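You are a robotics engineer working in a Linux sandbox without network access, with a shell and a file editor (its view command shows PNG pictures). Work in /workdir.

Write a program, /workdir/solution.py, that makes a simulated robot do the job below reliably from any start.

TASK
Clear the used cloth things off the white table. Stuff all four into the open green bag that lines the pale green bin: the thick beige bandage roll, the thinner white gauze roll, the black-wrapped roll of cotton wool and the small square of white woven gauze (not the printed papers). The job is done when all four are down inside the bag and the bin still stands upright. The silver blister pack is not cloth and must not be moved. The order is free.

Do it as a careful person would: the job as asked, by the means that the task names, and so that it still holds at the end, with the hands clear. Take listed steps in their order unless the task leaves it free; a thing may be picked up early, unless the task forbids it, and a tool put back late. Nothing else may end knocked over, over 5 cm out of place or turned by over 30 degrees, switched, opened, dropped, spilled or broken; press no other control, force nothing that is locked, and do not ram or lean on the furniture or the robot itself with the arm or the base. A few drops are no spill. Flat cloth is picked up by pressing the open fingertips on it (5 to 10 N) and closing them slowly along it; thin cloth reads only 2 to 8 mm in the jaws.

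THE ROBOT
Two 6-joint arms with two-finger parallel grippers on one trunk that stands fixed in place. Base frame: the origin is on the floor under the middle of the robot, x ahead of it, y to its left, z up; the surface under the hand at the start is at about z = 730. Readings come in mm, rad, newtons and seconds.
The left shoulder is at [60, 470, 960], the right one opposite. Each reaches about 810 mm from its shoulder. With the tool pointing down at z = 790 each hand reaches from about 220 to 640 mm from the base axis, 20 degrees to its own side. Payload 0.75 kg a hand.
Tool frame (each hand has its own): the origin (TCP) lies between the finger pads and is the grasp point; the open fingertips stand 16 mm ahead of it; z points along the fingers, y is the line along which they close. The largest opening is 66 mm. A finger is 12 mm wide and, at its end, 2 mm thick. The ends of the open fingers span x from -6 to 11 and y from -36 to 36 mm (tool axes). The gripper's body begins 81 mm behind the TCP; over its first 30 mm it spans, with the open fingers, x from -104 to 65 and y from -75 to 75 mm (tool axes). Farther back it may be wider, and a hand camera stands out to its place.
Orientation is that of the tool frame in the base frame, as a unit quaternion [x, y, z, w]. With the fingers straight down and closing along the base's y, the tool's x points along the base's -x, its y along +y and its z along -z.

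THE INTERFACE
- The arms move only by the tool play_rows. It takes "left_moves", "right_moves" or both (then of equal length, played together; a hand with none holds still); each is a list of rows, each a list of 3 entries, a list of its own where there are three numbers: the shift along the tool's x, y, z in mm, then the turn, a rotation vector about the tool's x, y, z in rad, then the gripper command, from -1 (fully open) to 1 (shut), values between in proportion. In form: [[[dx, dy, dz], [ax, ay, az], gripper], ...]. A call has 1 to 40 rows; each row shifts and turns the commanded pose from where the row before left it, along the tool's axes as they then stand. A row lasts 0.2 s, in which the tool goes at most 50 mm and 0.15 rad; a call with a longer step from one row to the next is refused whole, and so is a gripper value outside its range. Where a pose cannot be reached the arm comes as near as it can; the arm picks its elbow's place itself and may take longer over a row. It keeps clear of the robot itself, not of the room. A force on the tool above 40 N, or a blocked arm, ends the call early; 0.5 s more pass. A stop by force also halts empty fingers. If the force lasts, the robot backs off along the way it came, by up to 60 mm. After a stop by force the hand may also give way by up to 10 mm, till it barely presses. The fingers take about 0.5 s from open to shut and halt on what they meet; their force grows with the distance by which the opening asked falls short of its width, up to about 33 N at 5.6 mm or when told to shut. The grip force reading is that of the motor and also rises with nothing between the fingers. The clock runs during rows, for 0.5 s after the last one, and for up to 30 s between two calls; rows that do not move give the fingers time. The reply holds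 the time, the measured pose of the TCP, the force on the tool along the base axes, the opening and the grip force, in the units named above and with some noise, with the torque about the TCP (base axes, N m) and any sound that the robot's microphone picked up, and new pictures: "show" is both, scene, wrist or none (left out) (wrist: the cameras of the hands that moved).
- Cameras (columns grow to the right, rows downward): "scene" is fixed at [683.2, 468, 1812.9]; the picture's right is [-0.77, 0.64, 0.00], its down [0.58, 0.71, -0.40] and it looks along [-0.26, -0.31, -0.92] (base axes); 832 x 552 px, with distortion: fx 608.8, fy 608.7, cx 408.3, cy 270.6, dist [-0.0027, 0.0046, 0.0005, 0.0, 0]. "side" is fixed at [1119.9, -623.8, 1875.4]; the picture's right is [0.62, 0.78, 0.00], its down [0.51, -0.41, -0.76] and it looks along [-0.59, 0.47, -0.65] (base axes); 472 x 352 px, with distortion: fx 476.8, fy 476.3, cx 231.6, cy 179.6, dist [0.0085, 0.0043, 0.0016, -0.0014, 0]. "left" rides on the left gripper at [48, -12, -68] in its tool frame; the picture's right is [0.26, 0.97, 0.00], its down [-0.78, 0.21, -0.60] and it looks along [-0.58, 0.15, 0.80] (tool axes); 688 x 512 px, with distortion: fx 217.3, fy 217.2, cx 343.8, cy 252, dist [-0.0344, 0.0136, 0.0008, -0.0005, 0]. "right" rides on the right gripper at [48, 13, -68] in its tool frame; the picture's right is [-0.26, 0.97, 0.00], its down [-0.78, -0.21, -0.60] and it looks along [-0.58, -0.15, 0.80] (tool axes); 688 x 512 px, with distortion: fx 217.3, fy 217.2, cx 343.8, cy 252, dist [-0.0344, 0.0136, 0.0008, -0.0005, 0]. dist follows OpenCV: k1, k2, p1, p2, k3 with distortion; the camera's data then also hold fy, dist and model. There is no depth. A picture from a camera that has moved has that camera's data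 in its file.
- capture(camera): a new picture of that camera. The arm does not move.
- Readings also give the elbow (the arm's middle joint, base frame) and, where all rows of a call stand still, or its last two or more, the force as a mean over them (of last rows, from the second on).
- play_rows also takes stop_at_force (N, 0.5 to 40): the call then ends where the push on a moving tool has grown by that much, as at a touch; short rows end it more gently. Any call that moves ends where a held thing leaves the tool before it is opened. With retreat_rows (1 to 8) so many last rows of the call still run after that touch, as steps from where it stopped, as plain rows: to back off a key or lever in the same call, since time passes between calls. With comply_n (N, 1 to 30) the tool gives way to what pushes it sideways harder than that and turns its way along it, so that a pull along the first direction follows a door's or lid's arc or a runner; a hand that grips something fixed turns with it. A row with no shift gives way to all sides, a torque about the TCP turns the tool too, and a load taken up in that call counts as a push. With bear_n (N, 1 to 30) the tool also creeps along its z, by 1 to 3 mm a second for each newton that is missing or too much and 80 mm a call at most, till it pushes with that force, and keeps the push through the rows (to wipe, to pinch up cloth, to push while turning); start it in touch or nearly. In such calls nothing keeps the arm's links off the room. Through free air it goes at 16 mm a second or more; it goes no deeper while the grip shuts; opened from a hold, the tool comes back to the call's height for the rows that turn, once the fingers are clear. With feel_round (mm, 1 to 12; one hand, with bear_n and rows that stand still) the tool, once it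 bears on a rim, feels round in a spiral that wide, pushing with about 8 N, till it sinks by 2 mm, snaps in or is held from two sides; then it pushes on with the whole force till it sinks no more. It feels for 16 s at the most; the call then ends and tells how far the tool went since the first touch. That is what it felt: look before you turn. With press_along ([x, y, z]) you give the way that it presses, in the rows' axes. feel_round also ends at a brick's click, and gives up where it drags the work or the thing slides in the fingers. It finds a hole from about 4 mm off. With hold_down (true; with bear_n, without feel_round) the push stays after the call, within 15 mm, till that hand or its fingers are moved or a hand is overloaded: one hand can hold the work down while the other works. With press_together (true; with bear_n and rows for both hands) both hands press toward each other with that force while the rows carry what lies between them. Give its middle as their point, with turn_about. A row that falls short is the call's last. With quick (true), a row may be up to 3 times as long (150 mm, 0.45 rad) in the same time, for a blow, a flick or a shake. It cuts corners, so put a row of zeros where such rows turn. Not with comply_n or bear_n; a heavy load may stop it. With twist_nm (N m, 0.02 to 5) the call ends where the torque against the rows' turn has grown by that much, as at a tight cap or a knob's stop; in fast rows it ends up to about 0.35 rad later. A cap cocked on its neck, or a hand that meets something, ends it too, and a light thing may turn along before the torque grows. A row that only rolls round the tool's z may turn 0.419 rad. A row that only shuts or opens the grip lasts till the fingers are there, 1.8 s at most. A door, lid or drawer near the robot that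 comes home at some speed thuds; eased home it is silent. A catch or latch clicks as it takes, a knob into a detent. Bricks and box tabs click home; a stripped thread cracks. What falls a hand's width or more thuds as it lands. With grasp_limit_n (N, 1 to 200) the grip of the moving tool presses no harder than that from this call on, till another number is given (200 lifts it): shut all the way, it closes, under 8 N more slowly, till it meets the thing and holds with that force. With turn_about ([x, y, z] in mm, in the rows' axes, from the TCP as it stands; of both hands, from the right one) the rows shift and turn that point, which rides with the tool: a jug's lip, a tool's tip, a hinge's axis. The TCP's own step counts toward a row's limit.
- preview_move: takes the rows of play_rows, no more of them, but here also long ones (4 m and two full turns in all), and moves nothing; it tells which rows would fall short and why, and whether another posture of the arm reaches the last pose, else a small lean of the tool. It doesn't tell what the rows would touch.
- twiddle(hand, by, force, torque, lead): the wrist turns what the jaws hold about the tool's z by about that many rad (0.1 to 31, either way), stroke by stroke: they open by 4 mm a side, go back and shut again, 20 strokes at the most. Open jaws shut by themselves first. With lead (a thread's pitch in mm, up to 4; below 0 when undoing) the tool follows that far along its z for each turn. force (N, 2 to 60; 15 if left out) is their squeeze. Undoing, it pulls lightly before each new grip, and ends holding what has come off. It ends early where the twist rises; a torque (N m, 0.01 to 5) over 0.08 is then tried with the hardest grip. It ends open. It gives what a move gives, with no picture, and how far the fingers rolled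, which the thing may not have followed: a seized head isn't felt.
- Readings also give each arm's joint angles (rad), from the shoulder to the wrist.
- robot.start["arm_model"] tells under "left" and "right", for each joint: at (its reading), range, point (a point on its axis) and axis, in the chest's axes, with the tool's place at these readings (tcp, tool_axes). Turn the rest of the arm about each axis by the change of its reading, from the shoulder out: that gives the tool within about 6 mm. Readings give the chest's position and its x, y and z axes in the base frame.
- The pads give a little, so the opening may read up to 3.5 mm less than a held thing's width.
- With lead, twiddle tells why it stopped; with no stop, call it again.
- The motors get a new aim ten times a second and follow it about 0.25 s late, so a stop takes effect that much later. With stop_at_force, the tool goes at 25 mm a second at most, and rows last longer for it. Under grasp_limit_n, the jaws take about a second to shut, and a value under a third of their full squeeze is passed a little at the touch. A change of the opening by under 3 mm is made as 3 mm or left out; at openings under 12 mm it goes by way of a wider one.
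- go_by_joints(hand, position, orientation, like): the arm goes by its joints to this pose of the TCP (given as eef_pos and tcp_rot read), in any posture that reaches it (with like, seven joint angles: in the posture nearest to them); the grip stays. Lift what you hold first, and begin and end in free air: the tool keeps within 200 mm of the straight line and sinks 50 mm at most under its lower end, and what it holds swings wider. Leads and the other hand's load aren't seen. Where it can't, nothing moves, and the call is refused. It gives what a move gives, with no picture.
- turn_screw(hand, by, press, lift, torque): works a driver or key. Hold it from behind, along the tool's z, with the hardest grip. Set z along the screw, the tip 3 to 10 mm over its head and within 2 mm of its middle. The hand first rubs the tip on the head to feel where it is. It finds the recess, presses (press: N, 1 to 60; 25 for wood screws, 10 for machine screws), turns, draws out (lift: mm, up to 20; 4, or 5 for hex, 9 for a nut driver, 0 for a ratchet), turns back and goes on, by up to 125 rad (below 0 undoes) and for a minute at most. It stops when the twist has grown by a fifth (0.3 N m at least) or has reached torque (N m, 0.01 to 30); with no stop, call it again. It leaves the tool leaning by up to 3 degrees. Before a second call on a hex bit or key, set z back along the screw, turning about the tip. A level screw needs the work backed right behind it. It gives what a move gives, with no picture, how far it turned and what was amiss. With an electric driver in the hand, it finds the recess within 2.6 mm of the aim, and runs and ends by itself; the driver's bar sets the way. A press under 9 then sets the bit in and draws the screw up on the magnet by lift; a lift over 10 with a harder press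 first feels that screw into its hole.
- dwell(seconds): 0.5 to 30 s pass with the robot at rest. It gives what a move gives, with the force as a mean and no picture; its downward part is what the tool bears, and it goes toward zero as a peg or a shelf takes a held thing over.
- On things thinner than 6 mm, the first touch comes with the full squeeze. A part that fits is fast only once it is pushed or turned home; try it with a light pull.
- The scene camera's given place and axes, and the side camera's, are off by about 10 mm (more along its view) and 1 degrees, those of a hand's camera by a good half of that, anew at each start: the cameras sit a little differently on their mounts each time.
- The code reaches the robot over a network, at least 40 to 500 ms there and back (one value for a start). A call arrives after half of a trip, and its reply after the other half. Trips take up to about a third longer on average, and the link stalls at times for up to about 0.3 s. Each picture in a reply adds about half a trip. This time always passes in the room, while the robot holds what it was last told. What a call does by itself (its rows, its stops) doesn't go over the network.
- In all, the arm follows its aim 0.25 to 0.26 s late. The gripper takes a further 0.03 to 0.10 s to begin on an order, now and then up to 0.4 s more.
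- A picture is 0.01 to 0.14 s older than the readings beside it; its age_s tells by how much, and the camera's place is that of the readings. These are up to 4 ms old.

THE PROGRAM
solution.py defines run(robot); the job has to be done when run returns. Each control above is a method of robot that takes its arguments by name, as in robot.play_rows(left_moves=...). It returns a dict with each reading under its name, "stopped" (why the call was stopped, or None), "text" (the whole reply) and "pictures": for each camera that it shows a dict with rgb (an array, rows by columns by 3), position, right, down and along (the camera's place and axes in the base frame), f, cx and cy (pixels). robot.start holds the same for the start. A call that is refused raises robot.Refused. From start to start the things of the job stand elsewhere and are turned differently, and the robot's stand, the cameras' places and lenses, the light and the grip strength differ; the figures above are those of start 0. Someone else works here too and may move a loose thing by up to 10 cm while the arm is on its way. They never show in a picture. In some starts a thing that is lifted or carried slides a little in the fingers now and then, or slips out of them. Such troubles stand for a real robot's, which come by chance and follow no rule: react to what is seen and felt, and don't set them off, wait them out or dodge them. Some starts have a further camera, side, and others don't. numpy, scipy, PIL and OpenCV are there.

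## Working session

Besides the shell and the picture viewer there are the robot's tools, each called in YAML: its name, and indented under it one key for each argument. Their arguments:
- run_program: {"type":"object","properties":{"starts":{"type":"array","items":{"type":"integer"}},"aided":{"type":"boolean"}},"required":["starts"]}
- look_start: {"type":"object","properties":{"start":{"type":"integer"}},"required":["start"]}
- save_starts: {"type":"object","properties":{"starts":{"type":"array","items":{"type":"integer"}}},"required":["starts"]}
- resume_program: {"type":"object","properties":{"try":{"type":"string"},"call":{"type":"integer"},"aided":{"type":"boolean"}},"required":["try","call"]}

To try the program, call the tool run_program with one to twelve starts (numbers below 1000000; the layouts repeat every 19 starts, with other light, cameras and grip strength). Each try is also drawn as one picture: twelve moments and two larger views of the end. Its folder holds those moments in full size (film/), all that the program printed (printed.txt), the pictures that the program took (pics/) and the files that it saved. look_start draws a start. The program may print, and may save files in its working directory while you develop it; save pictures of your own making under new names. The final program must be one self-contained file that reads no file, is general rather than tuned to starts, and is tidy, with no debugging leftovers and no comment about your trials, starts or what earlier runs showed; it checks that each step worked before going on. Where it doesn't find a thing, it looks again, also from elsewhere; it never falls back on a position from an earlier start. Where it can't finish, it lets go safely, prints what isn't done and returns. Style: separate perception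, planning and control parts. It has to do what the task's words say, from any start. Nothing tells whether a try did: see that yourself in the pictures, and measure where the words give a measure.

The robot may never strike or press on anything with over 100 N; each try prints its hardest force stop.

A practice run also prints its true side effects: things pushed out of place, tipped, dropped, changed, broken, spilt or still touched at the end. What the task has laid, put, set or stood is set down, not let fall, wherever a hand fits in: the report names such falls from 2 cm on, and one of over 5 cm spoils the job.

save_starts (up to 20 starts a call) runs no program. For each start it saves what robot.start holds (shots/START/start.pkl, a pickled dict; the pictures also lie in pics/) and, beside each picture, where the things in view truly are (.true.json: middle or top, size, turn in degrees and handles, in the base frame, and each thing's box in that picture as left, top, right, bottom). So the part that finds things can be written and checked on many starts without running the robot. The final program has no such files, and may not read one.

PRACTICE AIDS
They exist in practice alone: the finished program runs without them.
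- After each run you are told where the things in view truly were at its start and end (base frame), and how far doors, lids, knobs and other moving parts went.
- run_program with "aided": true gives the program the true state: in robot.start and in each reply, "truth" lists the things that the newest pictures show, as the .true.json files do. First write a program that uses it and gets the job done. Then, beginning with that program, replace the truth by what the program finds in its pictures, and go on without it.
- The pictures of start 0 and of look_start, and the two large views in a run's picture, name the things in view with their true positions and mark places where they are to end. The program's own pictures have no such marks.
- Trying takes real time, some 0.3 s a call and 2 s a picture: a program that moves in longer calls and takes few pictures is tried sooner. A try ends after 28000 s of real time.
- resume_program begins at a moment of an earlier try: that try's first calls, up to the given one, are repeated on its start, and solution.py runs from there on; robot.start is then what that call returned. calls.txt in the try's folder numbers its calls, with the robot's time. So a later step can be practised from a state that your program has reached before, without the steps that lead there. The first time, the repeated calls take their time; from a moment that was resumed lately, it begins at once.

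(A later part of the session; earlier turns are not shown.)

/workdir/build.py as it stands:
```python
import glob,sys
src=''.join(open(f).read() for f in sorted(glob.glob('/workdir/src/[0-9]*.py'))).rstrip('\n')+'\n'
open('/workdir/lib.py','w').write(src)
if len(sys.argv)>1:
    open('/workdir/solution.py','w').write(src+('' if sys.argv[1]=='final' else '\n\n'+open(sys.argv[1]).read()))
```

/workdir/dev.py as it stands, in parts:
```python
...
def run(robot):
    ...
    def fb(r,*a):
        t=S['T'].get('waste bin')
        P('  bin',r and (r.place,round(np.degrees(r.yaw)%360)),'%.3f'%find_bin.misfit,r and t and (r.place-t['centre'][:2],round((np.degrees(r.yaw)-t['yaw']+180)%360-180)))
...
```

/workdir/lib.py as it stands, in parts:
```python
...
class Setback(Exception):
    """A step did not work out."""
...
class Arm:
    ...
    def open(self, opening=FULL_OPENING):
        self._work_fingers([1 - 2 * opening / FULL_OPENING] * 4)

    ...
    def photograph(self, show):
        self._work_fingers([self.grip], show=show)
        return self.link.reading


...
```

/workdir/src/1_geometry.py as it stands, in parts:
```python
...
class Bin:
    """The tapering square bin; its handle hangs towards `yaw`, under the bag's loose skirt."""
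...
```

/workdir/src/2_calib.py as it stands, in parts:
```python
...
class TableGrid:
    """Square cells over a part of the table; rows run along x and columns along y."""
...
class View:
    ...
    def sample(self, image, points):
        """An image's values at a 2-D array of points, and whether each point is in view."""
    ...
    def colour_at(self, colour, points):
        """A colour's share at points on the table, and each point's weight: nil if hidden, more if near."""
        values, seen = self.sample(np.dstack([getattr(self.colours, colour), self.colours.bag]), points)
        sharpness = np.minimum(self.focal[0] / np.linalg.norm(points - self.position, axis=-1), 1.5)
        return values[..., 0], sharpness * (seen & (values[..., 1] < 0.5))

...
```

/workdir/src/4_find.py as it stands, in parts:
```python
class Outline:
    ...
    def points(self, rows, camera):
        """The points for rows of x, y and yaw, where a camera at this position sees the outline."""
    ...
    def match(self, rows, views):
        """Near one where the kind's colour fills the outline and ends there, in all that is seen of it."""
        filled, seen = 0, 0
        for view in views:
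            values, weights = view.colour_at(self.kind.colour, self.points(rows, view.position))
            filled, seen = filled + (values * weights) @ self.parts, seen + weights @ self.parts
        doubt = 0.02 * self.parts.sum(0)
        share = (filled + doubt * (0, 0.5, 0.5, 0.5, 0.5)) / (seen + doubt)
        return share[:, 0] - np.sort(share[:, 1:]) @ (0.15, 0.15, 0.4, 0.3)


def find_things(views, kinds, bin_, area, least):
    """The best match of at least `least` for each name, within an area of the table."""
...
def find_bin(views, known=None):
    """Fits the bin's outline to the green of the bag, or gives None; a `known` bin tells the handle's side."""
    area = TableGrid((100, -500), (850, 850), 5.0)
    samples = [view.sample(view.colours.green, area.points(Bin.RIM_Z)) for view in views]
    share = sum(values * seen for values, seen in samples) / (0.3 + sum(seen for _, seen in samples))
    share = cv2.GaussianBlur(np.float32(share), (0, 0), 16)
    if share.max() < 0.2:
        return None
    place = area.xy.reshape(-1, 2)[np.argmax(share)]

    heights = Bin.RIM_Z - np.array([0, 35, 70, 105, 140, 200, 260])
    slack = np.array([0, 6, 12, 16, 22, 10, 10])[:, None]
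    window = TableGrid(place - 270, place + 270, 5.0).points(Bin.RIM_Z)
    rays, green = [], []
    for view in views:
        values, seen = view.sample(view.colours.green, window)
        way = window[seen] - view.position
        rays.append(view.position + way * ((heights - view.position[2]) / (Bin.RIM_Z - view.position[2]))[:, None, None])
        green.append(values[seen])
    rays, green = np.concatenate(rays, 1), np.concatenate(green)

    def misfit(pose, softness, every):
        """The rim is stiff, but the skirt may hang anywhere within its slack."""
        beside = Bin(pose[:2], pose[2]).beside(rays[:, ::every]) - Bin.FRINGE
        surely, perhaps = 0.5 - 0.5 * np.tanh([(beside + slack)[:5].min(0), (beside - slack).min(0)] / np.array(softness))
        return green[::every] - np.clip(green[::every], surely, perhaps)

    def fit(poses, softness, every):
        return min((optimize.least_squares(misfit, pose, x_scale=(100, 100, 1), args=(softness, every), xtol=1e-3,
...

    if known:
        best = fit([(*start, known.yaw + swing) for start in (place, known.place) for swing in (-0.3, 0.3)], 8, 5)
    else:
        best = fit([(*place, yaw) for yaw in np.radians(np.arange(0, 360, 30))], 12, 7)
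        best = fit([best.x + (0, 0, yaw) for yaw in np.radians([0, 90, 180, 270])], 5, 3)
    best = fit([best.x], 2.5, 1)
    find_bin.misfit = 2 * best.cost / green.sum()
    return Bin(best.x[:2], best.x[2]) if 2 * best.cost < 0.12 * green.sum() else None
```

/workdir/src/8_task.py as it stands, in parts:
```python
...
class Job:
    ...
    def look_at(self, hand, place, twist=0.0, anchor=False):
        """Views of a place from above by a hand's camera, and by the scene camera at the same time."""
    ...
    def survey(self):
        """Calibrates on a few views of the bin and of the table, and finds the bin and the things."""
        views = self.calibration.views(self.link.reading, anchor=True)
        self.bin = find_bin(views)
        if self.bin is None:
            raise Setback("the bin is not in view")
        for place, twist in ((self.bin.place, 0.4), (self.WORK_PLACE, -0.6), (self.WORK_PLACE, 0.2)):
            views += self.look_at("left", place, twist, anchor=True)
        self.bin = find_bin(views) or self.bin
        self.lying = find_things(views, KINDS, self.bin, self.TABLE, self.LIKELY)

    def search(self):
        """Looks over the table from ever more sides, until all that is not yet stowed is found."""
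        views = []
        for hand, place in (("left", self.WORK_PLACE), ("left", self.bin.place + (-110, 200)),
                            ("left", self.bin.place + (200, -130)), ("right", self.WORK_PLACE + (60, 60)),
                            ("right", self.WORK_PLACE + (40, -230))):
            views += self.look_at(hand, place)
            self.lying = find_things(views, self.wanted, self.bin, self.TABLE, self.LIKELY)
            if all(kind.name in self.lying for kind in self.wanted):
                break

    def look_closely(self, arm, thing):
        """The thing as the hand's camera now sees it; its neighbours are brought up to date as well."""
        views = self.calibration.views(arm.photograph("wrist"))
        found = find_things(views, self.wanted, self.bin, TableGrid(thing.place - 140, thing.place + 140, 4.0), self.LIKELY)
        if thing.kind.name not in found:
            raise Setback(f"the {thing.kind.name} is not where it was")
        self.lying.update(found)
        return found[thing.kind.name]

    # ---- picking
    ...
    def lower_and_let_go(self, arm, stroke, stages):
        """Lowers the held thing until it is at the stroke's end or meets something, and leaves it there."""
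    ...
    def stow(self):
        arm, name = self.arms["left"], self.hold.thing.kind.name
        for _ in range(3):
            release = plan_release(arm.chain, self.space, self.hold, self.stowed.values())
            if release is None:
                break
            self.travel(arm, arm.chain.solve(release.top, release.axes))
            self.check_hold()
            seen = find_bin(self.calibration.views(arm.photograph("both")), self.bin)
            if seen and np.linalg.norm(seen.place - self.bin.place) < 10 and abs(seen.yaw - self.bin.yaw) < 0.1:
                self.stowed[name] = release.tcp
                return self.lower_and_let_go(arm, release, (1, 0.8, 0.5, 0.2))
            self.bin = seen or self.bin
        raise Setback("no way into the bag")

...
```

View /workdir/v/a.png

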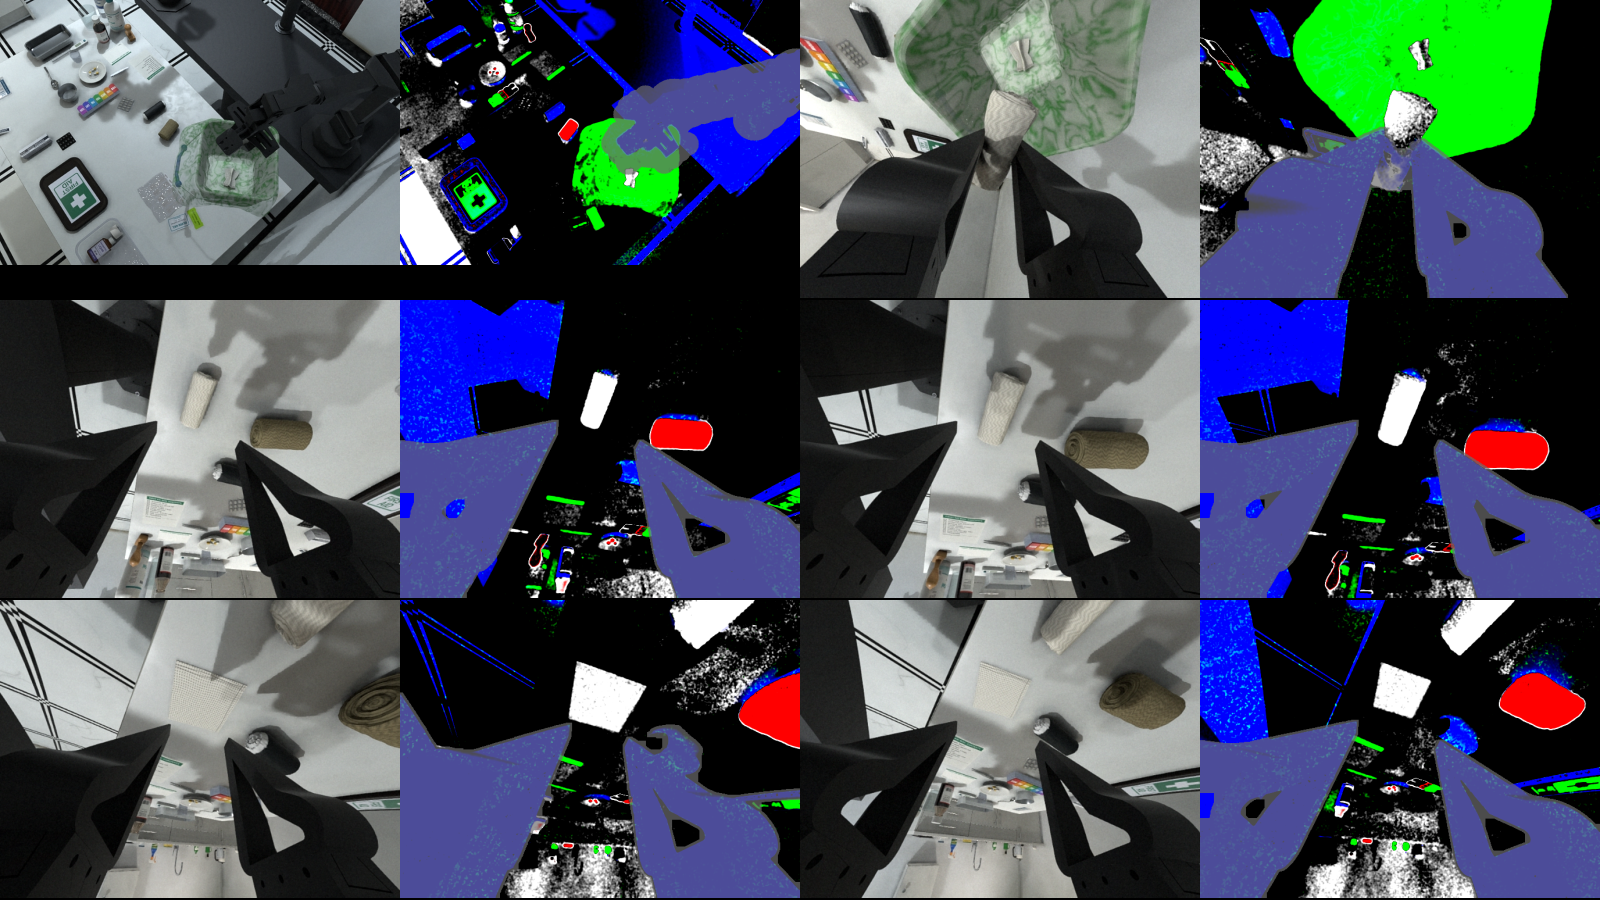

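```bash
cd /workdir && python3 - <<'E'
def sub(p,*pairs):
    s=open(p).read()
    for a,b in pairs:
        assert s.count(a)==1,(p,a,s.count(a))
        s=s.replace(a,b)
    open(p,'w').write(s)
open('ed.py','w').write('''def sub(p,*pairs):
    p='/workdir/'+p;s=open(p).read()
    for a,b in pairs:
        assert s.count(a)==1,(p,a,s.count(a))
        s=s.replace(a,b)
    open(p,'w').write(s)
def between(p,a,b,new):
    p='/workdir/'+p;s=open(p).read();i=s.index(a);j=s.index(b,i) if b else len(s)
    open(p,'w').write(s[:i]+new+s[j:])
''')
from ed import *
sub('src/4_find.py',
('''    """Fits the bin's outline to the green of the bag, or gives None; a `known` bin tells the handle's side."""''',
 '''    """The bin that best fits the bag's green, and whether it fits well; a `known` one tells the handle's side."""'''),
('''    if share.max() < 0.2:
        return None
''',''),
('''    rays, green = [], []
    for view in views:
        values, seen = view.sample(view.colours.green, window)
''','''    rays, shares = [], []
    for view in views:
        colours = view.colours
        values, seen = view.sample(np.dstack([colours.green, colours.pale + colours.brown + colours.black]), window)
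'''),
('''        green.append(values[seen])
    rays, green = np.concatenate(rays, 1), np.concatenate(green)
''','''        shares.append(values[seen])
    rays, (green, covered) = np.concatenate(rays, 1), np.concatenate(shares).T
'''),
('''        return green[::every] - np.clip(green[::every], surely, perhaps)''','''        return green[::every] - np.clip(green[::every], surely - covered[::every], perhaps)'''),
('''    return Bin(best.x[:2], best.x[2]) if 2 * best.cost < 0.12 * green.sum() else None''','''    return Bin(best.x[:2], best.x[2]), 2 * best.cost < 0.12 * green.sum()'''),
('''        filled, seen = 0, 0
        for view in views:
            values, weights = view.colour_at(self.kind.colour, self.points(rows, view.position))
            filled, seen = filled + (values * weights) @ self.parts, seen + weights @ self.parts
        doubt = 0.02 * self.parts.sum(0)
        share = (filled + doubt * (0, 0.5, 0.5, 0.5, 0.5)) / (seen + doubt)
        return share[:, 0] - np.sort(share[:, 1:]) @ (0.15, 0.15, 0.4, 0.3)''','''        filled, seen = 0, 0
        for view in views:
            values, weights = view.colour_at(self.kind.colour, self.points(rows, view.position))
            filled, seen = filled + values * weights, seen + weights
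        doubt = 0.02 * self.parts.sum(0)
        share = (filled @ self.parts + doubt * (0, 0.5, 0.5, 0.5, 0.5)) / (seen @ self.parts + doubt)
        hidden = (seen == 0) @ self.parts[:, 0] / self.parts[:, 0].sum()
        return share[:, 0] - np.sort(share[:, 1:]) @ (0.15, 0.15, 0.4, 0.3) - hidden**2'''),
("ends there, in all that is seen of it.","ends there; less if much is hidden."))
sub('src/8_task.py',
('''        self.bin = find_bin(views)
        if self.bin is None:
            raise Setback("the bin is not in view")
''','''        self.bin, _ = find_bin(views)
'''),
('''        self.bin = find_bin(views) or self.bin
''','''        self.locate_bin(views)
'''),
('''    def search(self):''','''    def locate_bin(self, views):
        """Finds the bin in these views or, failing that, with further ones."""
        for shift in ((0, 0), (-60, 80), (60, -80), None):
            self.bin, sure = find_bin(views)
            if sure:
                return
            if shift:
                views = views[-2:] + self.look_at("left", self.bin.place + shift)
        raise Setback("the bin is not to be made out")

    def search(self):'''),
('''        """The thing as the hand's camera now sees it; its neighbours are brought up to date as well."""
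        views = self.calibration.views(arm.photograph("wrist"))
        found = find_things(views, self.wanted, self.bin, TableGrid(thing.place - 140, thing.place + 140, 4.0), self.LIKELY)
        if thing.kind.name not in found:
            raise Setback(f"the {thing.kind.name} is not where it was")
        self.lying.update(found)
        return found[thing.kind.name]
''','''        """The thing as the hand's camera now sees it."""
        name, alike = thing.kind.name, [kind for kind in self.wanted if kind.colour == thing.kind.colour]
        views = self.calibration.views(arm.photograph("wrist"))
        found = find_things(views, alike, self.bin, TableGrid(thing.place - 140, thing.place + 140, 4.0), self.LIKELY)
        if name not in found:
            raise Setback(f"the {name} is not where it was")
        self.lying[name] = found[name]
        return found[name]
'''),
('''            seen = find_bin(self.calibration.views(arm.photograph("both")), self.bin)
            if seen and np.linalg.norm(seen.place - self.bin.place) < 10 and abs(seen.yaw - self.bin.yaw) < 0.1:
                self.stowed[name] = release.tcp
                return self.lower_and_let_go(arm, release, (1, 0.8, 0.5, 0.2))
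            self.bin = seen or self.bin
''','''            views = self.calibration.views(arm.photograph("both"))
            seen, sure = find_bin(views, self.bin)
            if sure and np.linalg.norm(seen.place - self.bin.place) < 10 and abs(seen.yaw - self.bin.yaw) < 0.1:
                self.stowed[name] = release.tcp
                return self.lower_and_let_go(arm, release, (1, 0.8, 0.5, 0.2))
            self.locate_bin(views)
'''))
sub('dev.py',("t=S['T'].get('waste bin')","t=S['T'].get('waste bin');r=r[0]"))
E
python3 build.py dev.py; cat > tr.sh <<'E'
#!/bin/bash
# short trace
for d in "$@"; do for f in /workdir/runs/$d/trace.txt; do echo "== $f"; grep -v -e '  mv ' -e '  views' $f | sed 's/array//g;s/np.float64//g;s/  */ /g' | cut -c1-${W:-200}; done; done
E
chmod +x tr.sh
```

```text
(no output)
```

run_program:
  starts: [0,11,18]
  aided: true

```text
start 0: the program ran to its end; ended at 237 s after 103 calls; force stops 0; side effects: none; picture: runs/008_start0/film.png
truly, at the start (base frame, mm): blister pack middle [523.0, -186.0, 732.0], turned -150.0 degrees; crepe bandage middle [459.0, 30.0, 750.0]; waste bin middle [407.0, 331.0, 861.0], turned -47.0 degrees; gauze bandage middle [320.0, 30.0, 745.0]; cotton wool roll middle [450.0, -79.0, 747.0]; gauze swab middle [320.0, -90.0, 731.0], its own corners [[300.0, -135.0, 731.0], [365.0, -110.0, 731.0], [340.0, -45.0, 731.0], [275.0, -70.0, 731.0]], 100% lying open; hand gel pump bottle pump middle [312.0, -575.0, 928.0], slid to -0.0 (shut 0.0, open 13.0); lid middle [310.0, -670.0, 940.0], turned 100.0 degrees; lid middle [405.0, -540.0, 859.0], turned 80.0 degrees; bin liner middle [409.0, 329.0, 875.0]; hand gel pump bottle middle [310.0, -565.0, 818.0], turned 100.0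 degrees; bin handle middle [523.0, 222.0, 891.0], turned to -0.0 degrees (shut 0.0, open 220.0); medicine bottle middle [405.0, -540.0, 798.0], turned 80.0 degrees; water bottle middle [310.0, -670.0, 836.0], turned 100.0 degrees; rubber stamp middle [300.0, -475.0, 769.0], turned 80.0 degrees; inspection card middle [405.0, -435.0, 730.0], its own corners [[352.0, -478.0, 730.0], [462.0, -472.0, 730.0], [458.0, -392.0, 730.0], [348.0, -398.0, 730.0]], 100% lying open
truly, at the end (base frame, mm): blister pack middle [523.0, -186.0, 732.0], turned -150.0 degrees; crepe bandage middle [385.0, 328.0, 754.0]; waste bin middle [407.0, 331.0, 861.0], turned -47.0 degrees; gauze bandage middle [448.0, 363.0, 750.0]; cotton wool roll middle [419.0, 304.0, 760.0]; gauze swab middle [469.0, 337.0, 740.0], its own corners [[433.0, 322.0, 736.0], [479.0, 299.0, 747.0], [501.0, 352.0, 739.0], [456.0, 374.0, 735.0]], 65% lying open; hand gel pump bottle pump middle [312.0, -575.0, 928.0], slid to -0.0 (shut 0.0, open 13.0); lid middle [310.0, -670.0, 940.0], turned 100.0 degrees; lid middle [405.0, -540.0, 859.0], turned 80.0 degrees; bin liner middle [414.0, 333.0, 876.0]; hand gel pump bottle middle [310.0, -565.0, 818.0], turned 100.0 degrees; medicine bottle middle [405.0, -540.0, 798.0], turned 80.0 degrees; water bottle middle [310.0, -670.0, 836.0], turned 100.0 degrees; rubber stamp middle [300.0, -475.0, 769.0], turned 80.0 degrees; bin handle middle [523.0, 222.0, 891.0], turned to -0.0 degrees (shut 0.0, open 220.0); inspection card middle [405.0, -435.0, 730.0], its own corners [[352.0, -478.0, 730.0], [462.0, -472.0, 730.0], [458.0, -392.0, 730.0], [348.0, -398.0, 730.0]], 100% lying open
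truly, parts that move: hand gel pump bottle pump slides from 0 (shut) to 13 (open) mm: -0 at the start, -0 to -0 on the way, -0 at the end; bin handle turns from 0 (shut) to 220 (open) degrees: -0 at the start, -0 to -0 on the way, -0 at the end; Monday lid turns from 0 (shut) to 125 (open) degrees: -0 at the start, -0 to -0 on the way, -0 at the end; Tuesday lid turns from 0 (shut) to 125 (open) degrees: -0 at the start, -0 to -0 on the way, -0 at the end; tweezer arm turns from 0 (shut) to 2 (open) degrees: -0 at the start, -0 to -0 on the way, -0 at the end; Wednesday lid turns from 0 (shut) to 125 (open) degrees: -0 at the start, -0 to -0 on the way, -0 at the end; Thursday lid turns from 0 (shut) to 125 (open) degrees: -0 at the start, -0 to -0 on the way, -0 at the end; Friday lid turns from 0 (shut) to 125 (open) degrees: -0 at the start, -0 to -0 on the way, -0 at the end
All four things are in the bag.

start 11: the program ran to its end; ended at 667 s after 277 calls; force stops 0; side effects: none; picture: runs/008_start11/film.png
truly, at the start (base frame, mm): blister pack middle [440.0, -34.0, 732.0], turned 13.0 degrees; crepe bandage middle [509.0, 130.0, 750.0]; waste bin middle [442.0, 338.0, 861.0], turned -92.0 degrees; gauze bandage middle [370.0, 130.0, 745.0]; cotton wool roll middle [500.0, 21.0, 747.0]; gauze swab middle [370.0, 10.0, 731.0], its own corners [[350.0, -35.0, 731.0], [415.0, -10.0, 732.0], [390.0, 55.0, 731.0], [325.0, 30.0, 731.0]], 100% lying open; hand gel pump bottle pump middle [362.0, -475.0, 928.0], slid to -0.0 (shut 0.0, open 13.0); lid middle [360.0, -570.0, 940.0], turned 100.0 degrees; bin liner middle [442.0, 336.0, 875.0]; lid middle [455.0, -440.0, 859.0], turned 80.0 degrees; bin handle middle [447.0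, 179.0, 891.0], turned to -0.0 degrees (shut 0.0, open 220.0); water bottle middle [360.0, -570.0, 836.0], turned 100.0 degrees; hand gel pump bottle middle [360.0, -465.0, 818.0], turned 100.0 degrees; medicine bottle middle [455.0, -440.0, 798.0], turned 80.0 degrees; rubber stamp middle [350.0, -375.0, 769.0], turned 80.0 degrees; tumbler middle [450.0, -550.0, 776.0], turned 0.0 degrees
truly, at the end (base frame, mm): blister pack middle [440.0, -34.0, 732.0], turned 13.0 degrees; crepe bandage middle [467.0, 321.0, 773.0]; waste bin middle [442.0, 338.0, 861.0], turned -92.0 degrees; gauze bandage middle [392.0, 373.0, 749.0]; cotton wool roll middle [435.0, 337.0, 751.0]; gauze swab middle [370.0, 10.0, 731.0], its own corners [[350.0, -35.0, 731.0], [415.0, -10.0, 732.0], [390.0, 55.0, 731.0], [325.0, 30.0, 731.0]], 100% lying open; hand gel pump bottle pump middle [362.0, -475.0, 928.0], slid to -0.0 (shut 0.0, open 13.0); lid middle [360.0, -570.0, 940.0], turned 100.0 degrees; bin liner middle [438.0, 335.0, 875.0]; lid middle [455.0, -440.0, 859.0], turned 80.0 degrees; water bottle middle [360.0, -570.0, 836.0], turned 100.0 degrees; hand gel pump bottle middle [360.0, -465.0, 818.0], turned 100.0 degrees; medicine bottle middle [455.0, -440.0, 798.0], turned 80.0 degrees; rubber stamp middle [350.0, -375.0, 769.0], turned 80.0 degrees; bin handle middle [447.0, 179.0, 891.0], turned to -0.0 degrees (shut 0.0, open 220.0); tumbler middle [450.0, -550.0, 776.0], turned 0.0 degrees
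truly, parts that move: hand gel pump bottle pump slides from 0 (shut) to 13 (open) mm: -0 at the start, -0 to -0 on the way, -0 at the end; bin handle turns from 0 (shut) to 220 (open) degrees: -0 at the start, -0 to -0 on the way, -0 at the end; Monday lid turns from 0 (shut) to 125 (open) degrees: -0 at the start, -0 to -0 on the way, -0 at the end; Tuesday lid turns from 0 (shut) to 125 (open) degrees: -0 at the start, -0 to -0 on the way, -0 at the end; tweezer arm turns from 0 (shut) to 2 (open) degrees: -0 at the start, -0 to -0 on the way, -0 at the end; Wednesday lid turns from 0 (shut) to 125 (open) degrees: -0 at the start, -0 to -0 on the way, -0 at the end; Thursday lid turns from 0 (shut) to 125 (open) degrees: -0 at the start, -0 to -0 on the way, -0 at the end; Friday lid turns from 0 (shut) to 125 (open) degrees: -0 at the start, -0 to -0 on the way, -0 at the end
 the force on the tool changed by as much as was asked; the commanded pose now lies on the row's line, as far along as the tool got.
Setback: the left arm stopped: stopped in row 3 (left hand): the force on the tool changed by as much as was asked; the commanded pose now lies on the row's line, as far along as the tool got.
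Setback: the right arm stopped: stopped in row 4 (right hand): the force on the tool changed by as much as was asked; the commanded pose now lies on the row's line, as far along as the tool got.
Setback: the left arm stopped: stopped in row 3 (left hand): the force on the tool changed by as much as was asked; the commanded pose now lies on the row's line, as far along as the tool got.
Setback: the right arm stopped: stopped in row 4 (right hand): the force on the tool changed by as much as was asked; the commanded pose now lies on the row's line, as far along as the tool got.
Setback: the left arm stopped: stopped in row 3 (left hand): the force on the tool changed by as much as was asked; the commanded pose now lies on the row's line, as far along as the tool got.
Setback: the right arm stopped: stopped in row 4 (right hand): the force on the tool changed by as much as was asked; the commanded pose now lies on the row's line, as far along as the tool got.
Setback: the left arm stopped: stopped in row 3 (left hand): the force on the tool changed by as much as was asked; the commanded pose now lies on the row's line, as far along as the tool got.
Setback: the right arm stopped: stopped in row 3 (right hand): the force on the tool changed by as much as was asked; the commanded pose now lies on the row's line, as far along as the tool got.
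Setback: the left arm stopped: stopped in row 2 (left hand): the force on the tool changed by as much as was asked; the commanded pose now lies on the row's line, as far along as the tool got.
Setback: the right arm stopped: stopped in row 2 (right hand): the force on the tool changed by as much as was asked; the commanded pose now lies on the row's line, as far along as the tool got.
Setback: the left arm stopped: stopped in row 3 (left hand): the force on the tool changed by as much as was asked; the commanded pose now lies on the row's line, as far along as the tool got.
Setback: the right arm stopped: stopped in row 4 (right hand): the force on the tool changed by as much as was asked; the commanded pose now lies on the row's line, as far along as the tool got.
Not done: gauze square not in the bag.

start 18: the program crashed; ended at 361 s after 164 calls; force stops 0; side effects: crepe bandage is still touched; picture: runs/008_start18/film.png
truly, at the start (base frame, mm): blister pack middle [533.0, -98.0, 732.0], turned -95.0 degrees; crepe bandage middle [559.0, 80.0, 750.0]; waste bin middle [444.0, 279.0, 861.0], turned 81.0 degrees; gauze bandage middle [420.0, 80.0, 745.0]; cotton wool roll middle [550.0, -29.0, 747.0]; gauze swab middle [420.0, -40.0, 731.0], its own corners [[400.0, -85.0, 731.0], [465.0, -60.0, 731.0], [440.0, 5.0, 731.0], [375.0, -20.0, 731.0]], 100% lying open; hand gel pump bottle pump middle [412.0, -525.0, 928.0], slid to -0.0 (shut 0.0, open 13.0); lid middle [410.0, -620.0, 940.0], turned 100.0 degrees; bin liner middle [444.0, 281.0, 875.0]; lid middle [505.0, -490.0, 859.0], turned 80.0 degrees; hand gel pump bottle middle [410.0, -515.0, 818.0], turned 100.0 degrees; water bottle middle [410.0, -620.0, 836.0],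 turned 100.0 degrees; bin handle middle [457.0, 438.0, 891.0], turned to -0.0 degrees (shut 0.0, open 220.0); rubber stamp middle [400.0, -425.0, 769.0], turned 80.0 degrees; medicine bottle middle [505.0, -490.0, 798.0], turned 80.0 degrees
truly, at the end (base frame, mm): blister pack middle [533.0, -98.0, 732.0], turned -95.0 degrees; crepe bandage middle [487.0, 49.0, 814.0]; waste bin middle [444.0, 279.0, 861.0], turned 81.0 degrees; gauze bandage middle [421.0, 240.0, 750.0]; cotton wool roll middle [435.0, 285.0, 768.0]; gauze swab middle [451.0, 272.0, 739.0], its own corners [[422.0, 259.0, 735.0], [485.0, 246.0, 736.0], [460.0, 303.0, 735.0], [443.0, 299.0, 736.0]], 57% lying open; bin liner middle [445.0, 280.0, 875.0]; hand gel pump bottle pump middle [412.0, -525.0, 928.0], slid to -0.0 (shut 0.0, open 13.0); lid middle [410.0, -620.0, 940.0], turned 100.0 degrees; contents list middle [435.0, -245.0, 731.0], its own corners [[388.0, -322.0, 730.0], [493.0, -315.0, 730.0], [482.0, -168.0, 730.0], [378.0, -175.0, 731.0]], 100% lying open; Monday lid middle [622.0, -222.0, 754.0], turned to -0.0 degrees (shut 0.0, open 125.0); Tuesday lid middle [648.0, -221.0, 754.0], turned to -0.0 degrees (shut 0.0, open 125.0); Wednesday lid middle [674.0, -220.0, 754.0], turned to -0.0 degrees (shut 0.0, open 125.0); tweezer arm middle [557.0, -291.0, 735.0], turned to -0.0 degrees (shut 0.0, open 2.0); tweezers middle [550.0, -290.0, 732.0], turned 84.0 degrees; Thursday lid middle [700.0, -219.0, 754.0], turned to -0.0 degrees (shut 0.0, open 125.0)
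truly, parts that move: hand gel pump bottle pump slides from 0 (shut) to 13 (open) mm: -0 at the start, -0 to -0 on the way, -0 at the end; bin handle turns from 0 (shut) to 220 (open) degrees: -0 at the start, -0 to -0 on the way, -0 at the end; Monday lid turns from 0 (shut) to 125 (open) degrees: -0 at the start, -0 to -0 on the way, -0 at the end; tweezer arm turns from 0 (shut) to 2 (open) degrees: -0 at the start, -0 to -0 on the way, -0 at the end; Tuesday lid turns from 0 (shut) to 125 (open) degrees: -0 at the start, -0 to -0 on the way, -0 at the end; Wednesday lid turns from 0 (shut) to 125 (open) degrees: -0 at the start, -0 to -0 on the way, -0 at the end; Thursday lid turns from 0 (shut) to 125 (open) degrees: -0 at the start, -0 to -0 on the way, -0 at the end; Friday lid turns from 0 (shut) to 125 (open) degrees: -0 at the start, -0 to -0 on the way, -0 at the end
Setback: the left arm stopped: stopped in row 4 (left hand): the force on the tool changed by as much as was asked; the commanded pose now lies on the row's line, as far along as the tool got.
Setback: the left arm stopped: stopped in row 3 (left hand): the force on the tool changed by as much as was asked; the commanded pose now lies on the row's line, as far along as the tool got.
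Setback: no free way for the left arm.
Setback: no free way for the left arm.
Setback: no free way for the left arm.
Setback: no free way for the left arm.
Setback: no free way for the left arm.
Setback: no free way for the left arm.
Setback: no free way for the left arm.
Setback: no free way for the left arm.
Setback: no free way for the left arm.
Setback: no free way for the left arm.
Setback: no free way for the left arm.
Setback: no free way for the left arm.
Traceback (most recent call last):
  File "solution.py", line 1382, in run
    try: _run(robot)
         ~~~~^^^^^^^
  File "solution.py", line 1323, in run
    job.work()
    ~~~~~~~~^^
  File "solution.py", line 1318, in work
    self.travel(self.busy, self.PARKED)
    ~~~~~~~~~~~^^^^^^^^^^^^^^^^^^^^^^^^
  File "solution.py", line 1133, in travel
    raise Setback(f"no free way for the {arm.hand} arm")
<run_path>.Setback: no free way for the left arm
```

```bash
cd /workdir && ./tr.sh 008_start0 008_start18 | head -90; grep -n -B9 -A3 '!! follow' runs/008_start11/trace.txt | cut -c1-170 | head -60
```

```text
== /workdir/runs/008_start0/trace.txt
 0.0 bin (([404.4, 331.7]), 312) 0.034 (([-2.6, 0.7]), -1)
 14.8 bin (([401.1, 328.6]), 312) 0.039 (([-5.9, -2.4]), -1)
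 14.8 found bandage [456.2 31.5] 197 s0.97 e[-2.8 1.5] | gauze r [318.9 29.4] 91 s0.95 e[-1.1 -0.6] | gauze s [319.3 -89.3] 111 s0.82 e[-0.7 0.7] | cotton [450.6 -74.1] 182 s0.74 e[0.6 4.9]
 14.8 PICK left gauze square cost 0.3
 25.1 found gauze s [319.3 -90.2] 111 s0.95 e[-0.7 -0.2] | gauze r [319.9 25.6] 92 s0.60 e[-0.1 -4.4]
 25.1 lined [318.4 -88.2 749.5] cost 0.3 lean 16 tilt 0 clear 70
 31.2 found gauze s [319. -89.5] 111 s0.97 e[-1. 0.5]
 45.6 GRIP op 2.5 off [ 4.7 -5.1 -1.4] shifted [ 5. -8. 4.]
 49.1 STOW (([397.3, 323.8, 774.6]), (1.2), 15)
 55.5 bin (([397.2, 330.7]), 314) 0.093 (([-9.8, -0.3]), 1)
 74.9 PICK left gauze roll cost 0.3
 81.3 found gauze r [313.5 26.7] 91 s0.98 e[-6.5 -3.3]
 81.3 lined [313.5 26. 753.2] cost 0.3 lean 2 tilt 0 clear 56
 85.5 found gauze r [313. 27.3] 92 s0.98 e[-7. -2.7]
 93.5 GRIP op 21.2 off [ 0.8 1.4 -0.6] shifted [-1. 0. 0.]
 96.8 STOW (([404.1, 342.1, 768.8]), (1.7), 15)
 105.8 bin (([398.2, 331.9]), 314) 0.043 (([-8.8, 0.9]), 1)
 125.1 PICK left bandage roll cost 0.5
 131.8 found bandage [466.2 37.3] 197 s0.97 e[7.2 7.3]
 131.8 lined [463.2 36.4 756.9] cost 0.7 lean 28 tilt -0 clear 35
 136.2 found bandage [476.2 40.4] 17 s0.95 e[17.2 10.4]
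 143.9 GRIP op 35.3 off [ 3. -2.6 3.2] shifted [ 1. -3. 0.]
 147.2 STOW (([386.4, 340.7, 771.8]), (1.8), 15)
 154.3 bin (([396.9, 331.9]), 315) 0.048 (([-10.1, 0.9]), 2)
 165.6 !! follow the left arm stopped: stopped in row 6 (left hand): the force on the tool changed by as much as was asked; the commanded pose now lies on the row's line, as far along as the tool got
 173.5 PICK left cotton wool roll cost 2.1
 185.2 found cotton [444.8 -73.2] 182 s0.89 e[-5.2 5.8]
 185.2 lined [437.2 -72.9 756. ] cost 2.0 lean 35 tilt 4 clear 58
 189.6 found cotton [445. -73.2] 182 s0.88 e[-5. 5.8]
 198.1 GRIP op 24.5 off [ 1.5 -1.5 2.6] shifted [1. 0. 1.]
 201.5 STOW (([424.3, 315. , 792.9]), (1.4), 15)
 207.4 bin (([398.4, 329.6]), 314) 0.093 (([-8.6, -1.4]), 1)
 227.1 SEARCH
 230.9 found 
 236.6 END cpu 31 {'left': ([ 1.1, -0.3, 0.4, -2.2, 2.4, -2. ]), 'right': ([ 0. , -0.4, 0.8, 1.4, -0. , -2.8])}
== /workdir/runs/008_start18/trace.txt
 0.0 bin (([447.8, 281.1]), 82) 0.033 (([3.8, 2.1]), 1)
 14.2 bin (([444.7, 277.4]), 82) 0.050 (([ 0.7, -1.6]), 1)
 14.2 found bandage [563.7 78.4] 197 s0.95 e[ 4.7 -1.6] | gauze s [422.9 -43. ] 20 s0.92 e[ 2.9 -3. ] | gauze r [422.4 78.1] 90 s0.81 e[ 2.4 -1.9] | cotton [558.3 -29. ] 3 s0.70 e[8.3 0. ]
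 14.2 PICK left gauze square cost 0.6
 24.4 found gauze r [421.5 77.4] 91 s0.97 e[ 1.5 -2.6] | gauze s [421.4 -44.7] 112 s0.97 e[ 1.4 -4.7]
 24.4 lined [418.2 -42.7 750. ] cost 0.6 lean 23 tilt 0 clear 44
 30.4 found gauze s [421.6 -43.7] 21 s0.98 e[ 1.6 -3.7] | gauze r [423.2 72. ] 91 s0.76 e[ 3.2 -8. ]
 49.1 GRIP op 2.5 off [ 6. -6.4 -0.4] shifted [ 7. -11. 6.]
 52.6 STOW (([449.3, 272.5, 774.8]), (1.1), 15)
 59.2 bin (([447.6, 274.7]), 81) 0.023 (([ 3.6, -4.3]), 0)
 79.5 PICK left gauze roll cost 2.4
 86.2 found gauze r [419.7 75.7] 90 s0.95 e[-0.3 -4.3]
 86.2 lined [419.2 78. 755.7] cost 2.3 lean 27 tilt 3 clear 30
 90.4 found gauze r [417.3 76.4] 90 s0.92 e[-2.7 -3.6]
 95.8 !! follow the left arm stopped: stopped in row 4 (left hand): the force on the tool changed by as much as was asked; the commanded pose now lies on the row's line, as far along as the tool got
 100.4 !! step the left arm stopped: stopped in row 4 (left hand): the force on the tool changed by as much as was asked; the commanded pose now lies on the row's line, as far along as the tool got
 101.7 SEARCH
 105.7 found bandage [559. 77.] 197 s0.96 e[-0. -3.] | gauze r [421.2 77. ] 92 s0.85 e[ 1.2 -3. ] | cotton [557.7 -23.6] 2 s0.69 e[7.7 5.4]
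 105.7 PICK left gauze roll cost 2.5
 112.5 found gauze r [418.6 75.3] 89 s0.93 e[-1.4 -4.7]
 112.5 lined [418.3 76.9 755.2] cost 2.2 lean 27 tilt 2 clear 30
 116.8 found gauze r [416.7 76.5] 90 s0.91 e[-3.3 -3.5]
 122.3 !! follow the left arm stopped: stopped in row 3 (left hand): the force on the tool changed by as much as was asked; the commanded pose now lies on the row's line, as far along as the tool got
 127.1 !! step the left arm stopped: stopped in row 3 (left hand): the force on the tool changed by as much as was asked; the commanded pose now lies on the row's line, as far along as the tool got
 128.5 SEARCH
 132.6 found bandage [558. 77.7] 197 s0.96 e[-1. -2.3] | gauze r [418.2 76.3] 92 s0.87 e[-1.8 -3.7] | cotton [555. -23.6] 1 s0.69 e[5. 5.4]
 132.6 PICK right gauze roll cost 1.1
 145.6 found gauze r [420.9 72.3] 86 s0.83 e[ 0.9 -7.7]
 145.6 lined [420.7 70.4 753.7] cost 1.1 lean 32 tilt 0 clear 75
 150.2 found gauze r [423.8 75.9] 88 s0.91 e[ 3.8 -4.1]
 158.8 GRIP op 23.5 off [ 0.7 1.1 -0.5] shifted [-2. 1. 0.]
 162.2 PASS
 175.6 SEARCH
 185.5 found bandage [563.2 79.8] 197 s0.96 e[ 4.2 -0.2] | gauze r [421.6 -39.5] 127 s0.87 e[ 1.6 -3.5] | cotton [557. -21.9] 181 s0.69 e[7. 7.1]
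 185.5 PICK left gauze roll cost 1.1
 195.4 found gauze r [422.5 -38.1] 127 s0.92 e[ 2.5 -2.1]
 195.4 lined [421.7 -37. 754. ] cost 1.2 lean 25 tilt -0 clear 38
 199.8 found gauze r [421.5 -35.7] 128 s0.89 e[1.5 0.3]
 207.5 GRIP op 23.2 off [2.5 0.9 0.7] shifted [1. 4. 0.]
 210.9 STOW (([437.6, 269.1, 777.2]), (1.5), 14)
 220.1 bin (([445.8, 276.3]), 81) 0.029 (([ 1.8, -2.7]), 0)
 240.4 PICK right cotton wool roll cost 1.3
 252.0 found cotton [551.3 -32.1] 180 s0.89 e[ 1.3 -3.1]
 252.0 lined [547.5 -32.3 754.4] cost 1.1 lean 33 tilt -1 clear 114
 256.6 found cotton [552.3 -35. ] 184 s0.91 e[ 2.3 -6. ]
 264.4 GRIP op 26.9 off [ 3.4 -1.3 -0.5] shifted [1. 2. 1.]
 267.9 PASS
 280.8 SEARCH
 292.0 found bandage [559.8 78.9] 197 s0.95 e[ 0.8 -1.1] | cotton [426.3 -37.2] 144 s0.69 e[ 4.3 -0.2]
 292.0 PICK left cotton wool roll cost 0.5
 297.5 found cotton [431.9 -39.8] 145 s0.89 e[ 9.9 -2.8]
 297.5 lined [427.1 -36.5 756.1] cost 0.6 lean 23 tilt 0 clear 39
 301.7 found cotton [433.5 -41.3] 146 s0.93 e[11.5 -4.3]
12-  25.7    mv l [364.2   6.8 850.7] err [ 0.1 -0.5  3.3] 0.8 F [ 3.8 -5.5  5.9] op 65.9
13-  26.5   views 4 [('left', 44)] [array([-0.7,  0.4, -0.3])]
14-  26.5   found gauze s [367.6   2.2] 111 s0.97 e[-2.4 -7.8] | gauze r [370.1 119.4] 80 s0.86 e[  0.1 -10.6]
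15-  26.5   lined [368.4   0.9 747.6] cost 0.0 lean 4 tilt 0 clear 61
16-  31.1    mv l [364.1   6.9 844.3] err [-0.9  0.8 -3.1] 0.5 F [-5.6  8.9  1.7] op 46.0
17-  33.0    mv l [367.7   2.1 798.2] err [ 1.  -1.4  0.7] 0.1 F [0.1 0.4 4.3] op 46.0
18-  33.8   views 5 [('left', 18)] [array([-0.3, -0. ,  0.1])]
19-  33.8   found gauze s [367.7   2. ] 110 s0.97 e[-2.3 -8. ] | gauze r [370.7 117.7] 90 s0.60 e[  0.7 -12.3]
20-  36.1    mv l [367.9   1.8 770.4] err [ 0.2 -0.1  2.8] 0.3 F [ 1.4 -4.2  5.4] op 46.0
21:  37.5   !! follow the left arm stopped: stopped in row 3 (left hand): the force on the tool changed by as much as was asked; the commanded pose now lies on the row's 
22-  40.8    mv l [365.9   5.6 798.6] err [-0.8  2.   1. ] 0.6 F [ 4.5 -7.1 -7.7] op 65.9
23-  42.4    mv l [366.1   5.2 846.7] err [ 1.1 -0.8 -0.8] 0.3 F [-1.1  2.9 -9.6] op 65.9
24-  42.4   !! step the left arm stopped: stopped in row 3 (left hand): the force on the tool changed by as much as was asked; the commanded pose now lies on the row's li
--
56- 103.6 PICK left gauze square cost 0.0
57- 110.5    mv l [360.5  -0.2 843.6] err [-5.9 -5.  -3.8] 1.6 F [-9.7 15.5  2.8] op 65.9
58- 111.3   views 11 [('left', 112)] [array([-0.3,  0.1,  0.2])]
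59- 111.3   found gauze s [370.4   2. ] 110 s0.96 e[ 0.4 -8. ] | gauze r [373.  118.9] 88 s0.71 e[  3.  -11.1]
60- 111.3   lined [371.2   0.5 747.5] cost 0.1 lean 3 tilt 0 clear 59
61- 115.9    mv l [370.8   5.8 842.5] err [ 2.1  1.  -4.9] 0.2 F [ 2.7 -4.6 -0.3] op 46.0
62- 117.5    mv l [370.8   5.1 801. ] err [0.8 2.4 3.5] 0.3 F [ 4.  -5.6  5.3] op 46.0
63- 118.3   views 12 [('left', 7)] [array([-0.2, -0.2,  0.1])]
64- 118.3   found gauze s [369.4   2.4] 109 s0.94 e[-0.6 -7.6] | gauze r [373. 118.] 87 s0.61 e[  3. -12.]
65: 120.3   !! follow the left arm stopped: stopped in row 3 (left hand): the force on the tool changed by as much as was asked; the commanded pose now lies on the row's 
66- 123.4    mv l [367.2   5.6 796.3] err [-2.8  2.9 -1.2] 1.0 F [-1.9  3.2 -8.8] op 65.9
67- 125.0    mv l [369.5   3.4 848.6] err [ 0.8 -1.4  1.2] 0.2 F [-1.5  2.6 -9.1] op 65.9
68- 125.0   !! step the left arm stopped: stopped in row 3 (left hand): the force on the tool changed by as much as was asked; the commanded pose now lies on the row's li
--
109- 204.6    mv l [360.9   5.4 840.5] err [-6.6 -0.3 -6.9] 1.3 F [ 3.5 -5.6  5.9] op 65.7
110- 205.4   views 20 [('left', 61)] [array([-0.1,  0.3,  0. ])]
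111- 205.4   found gauze s [367.    2.4] 111 s0.96 e[-3.  -7.6]
112- 205.4   lined [367.9   1.  747.5] cost 0.0 lean 3 tilt 0 clear 61
113- 210.0    mv l [364.2   7.2 840.5] err [-0.9  2.  -6.9] 0.9 F [-0.1 -0.5 -1. ] op 45.8
114- 211.6    mv l [368.4   0.8 805.8] err [ 1.8 -2.3  8.4] 0.6 F [ 4.1 -5.5  5.2] op 45.8
115- 212.4   views 21 [('left', 21)] [array([-0.8, -0.8, -2.5])]
116- 212.4   found gauze s [366.5   2.9] 22 s0.95 e[-3.5 -7.1]
117- 215.2    mv l [366.5   2.8 767. ] err [-0.9  0.9 -0.5] 0.4 F [ 0.9 -0.5  5.4] op 45.8
118: 216.5   !! follow the left arm stopped: stopped in row 3 (left hand): the force on the tool changed by as much as was asked; the commanded pose now lies on the row's
119- 219.8    mv l [364.7   5.5 794.8] err [-1.8  2.4 -2.6] 1.2 F [-1.4  3.4 -7.7] op 65.7
120- 221.4    mv l [364.5   3.8 848.9] err [-0.6 -1.4  1.5] 0.4 F [-1.4  1.  -7.6] op 65.7
121- 221.4   !! step the left arm stopped: stopped in row 3 (left hand): the force on the tool changed by as much as was asked; the commanded pose now lies on the row's l
--
127- 234.9    mv l [ 295.2  473.2 1154.8] err [-3.8  3.3 -2.9] 1.6 F [12.2 -0.8  8.9] op 65.7
128- 240.3    mv r [364.1  -3.5 838.2] err [ 1.2 -2.1 -9.3] 1.3 F [-13.3 -21.5   0.8] op 65.9
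129- 241.2   views 23 [('right', 0)] [array([0., 0., 0.])]
130- 241.2   found gauze s [372.6   6.7] 22 s0.97 e[ 2.6 -3.3]
131- 241.2   lined [373.4   7.5 747.9] cost 0.1 lean 5 tilt 0 clear 43
132- 245.6    mv r [365.4   1.  839.4] err [-2.3 -0.5 -8.1] 0.9 F [-2.9 -3.6 -2.4] op 46.0
133- 247.2    mv r [373.2   7.1 806.3] err [2.7 2.6 8.6] 1.0 F [-2.5 -1.4  4.6] op 46.0
134- 248.0   views 24 [('right', 24)] [array([ 0.6, -0.6, -0.7])]
135- 248.0   found gauze s [372.6   5.3] 20 s0.96 e[ 2.6 -4.7]
136: 251.3   !! follow the right arm stopped: stopped in row 4 (right hand): the force on the tool changed by as much as was asked; the commanded pose now lies on the row
137- 254.5    mv r [369.3   2.  795.5] err [-1.3 -2.5 -2.2] 1.0 F [ 5.5  7.2 -7.6] op 65.9
138- 256.1    mv r [367.3   3.  846.8] err [-0.3  1.5 -0.7] 0.1 F [ 2.4  3.6 -6.9] op 65.9
139- 256.1   !! step the right arm stopped: stopped in row 4 (right hand): the force on the tool changed by as much as was asked; the commanded pose now lies on the row's
--
146- 274.9    mv l [362.2   8.2 848.9] err [-5.1  1.9  1.5] 0.4 F [ 0.2 -2.6  4.7] op 65.7
147- 275.7   views 26 [('left', 67)] [array([-0.9,  0.1,  0. ])]
148- 275.7   found gauze s [369.    3.4] 21 s0.96 e[-1.  -6.6]
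149- 275.7   lined [369.9   2.1 747.6] cost 0.0 lean 3 tilt 0 clear 59
```

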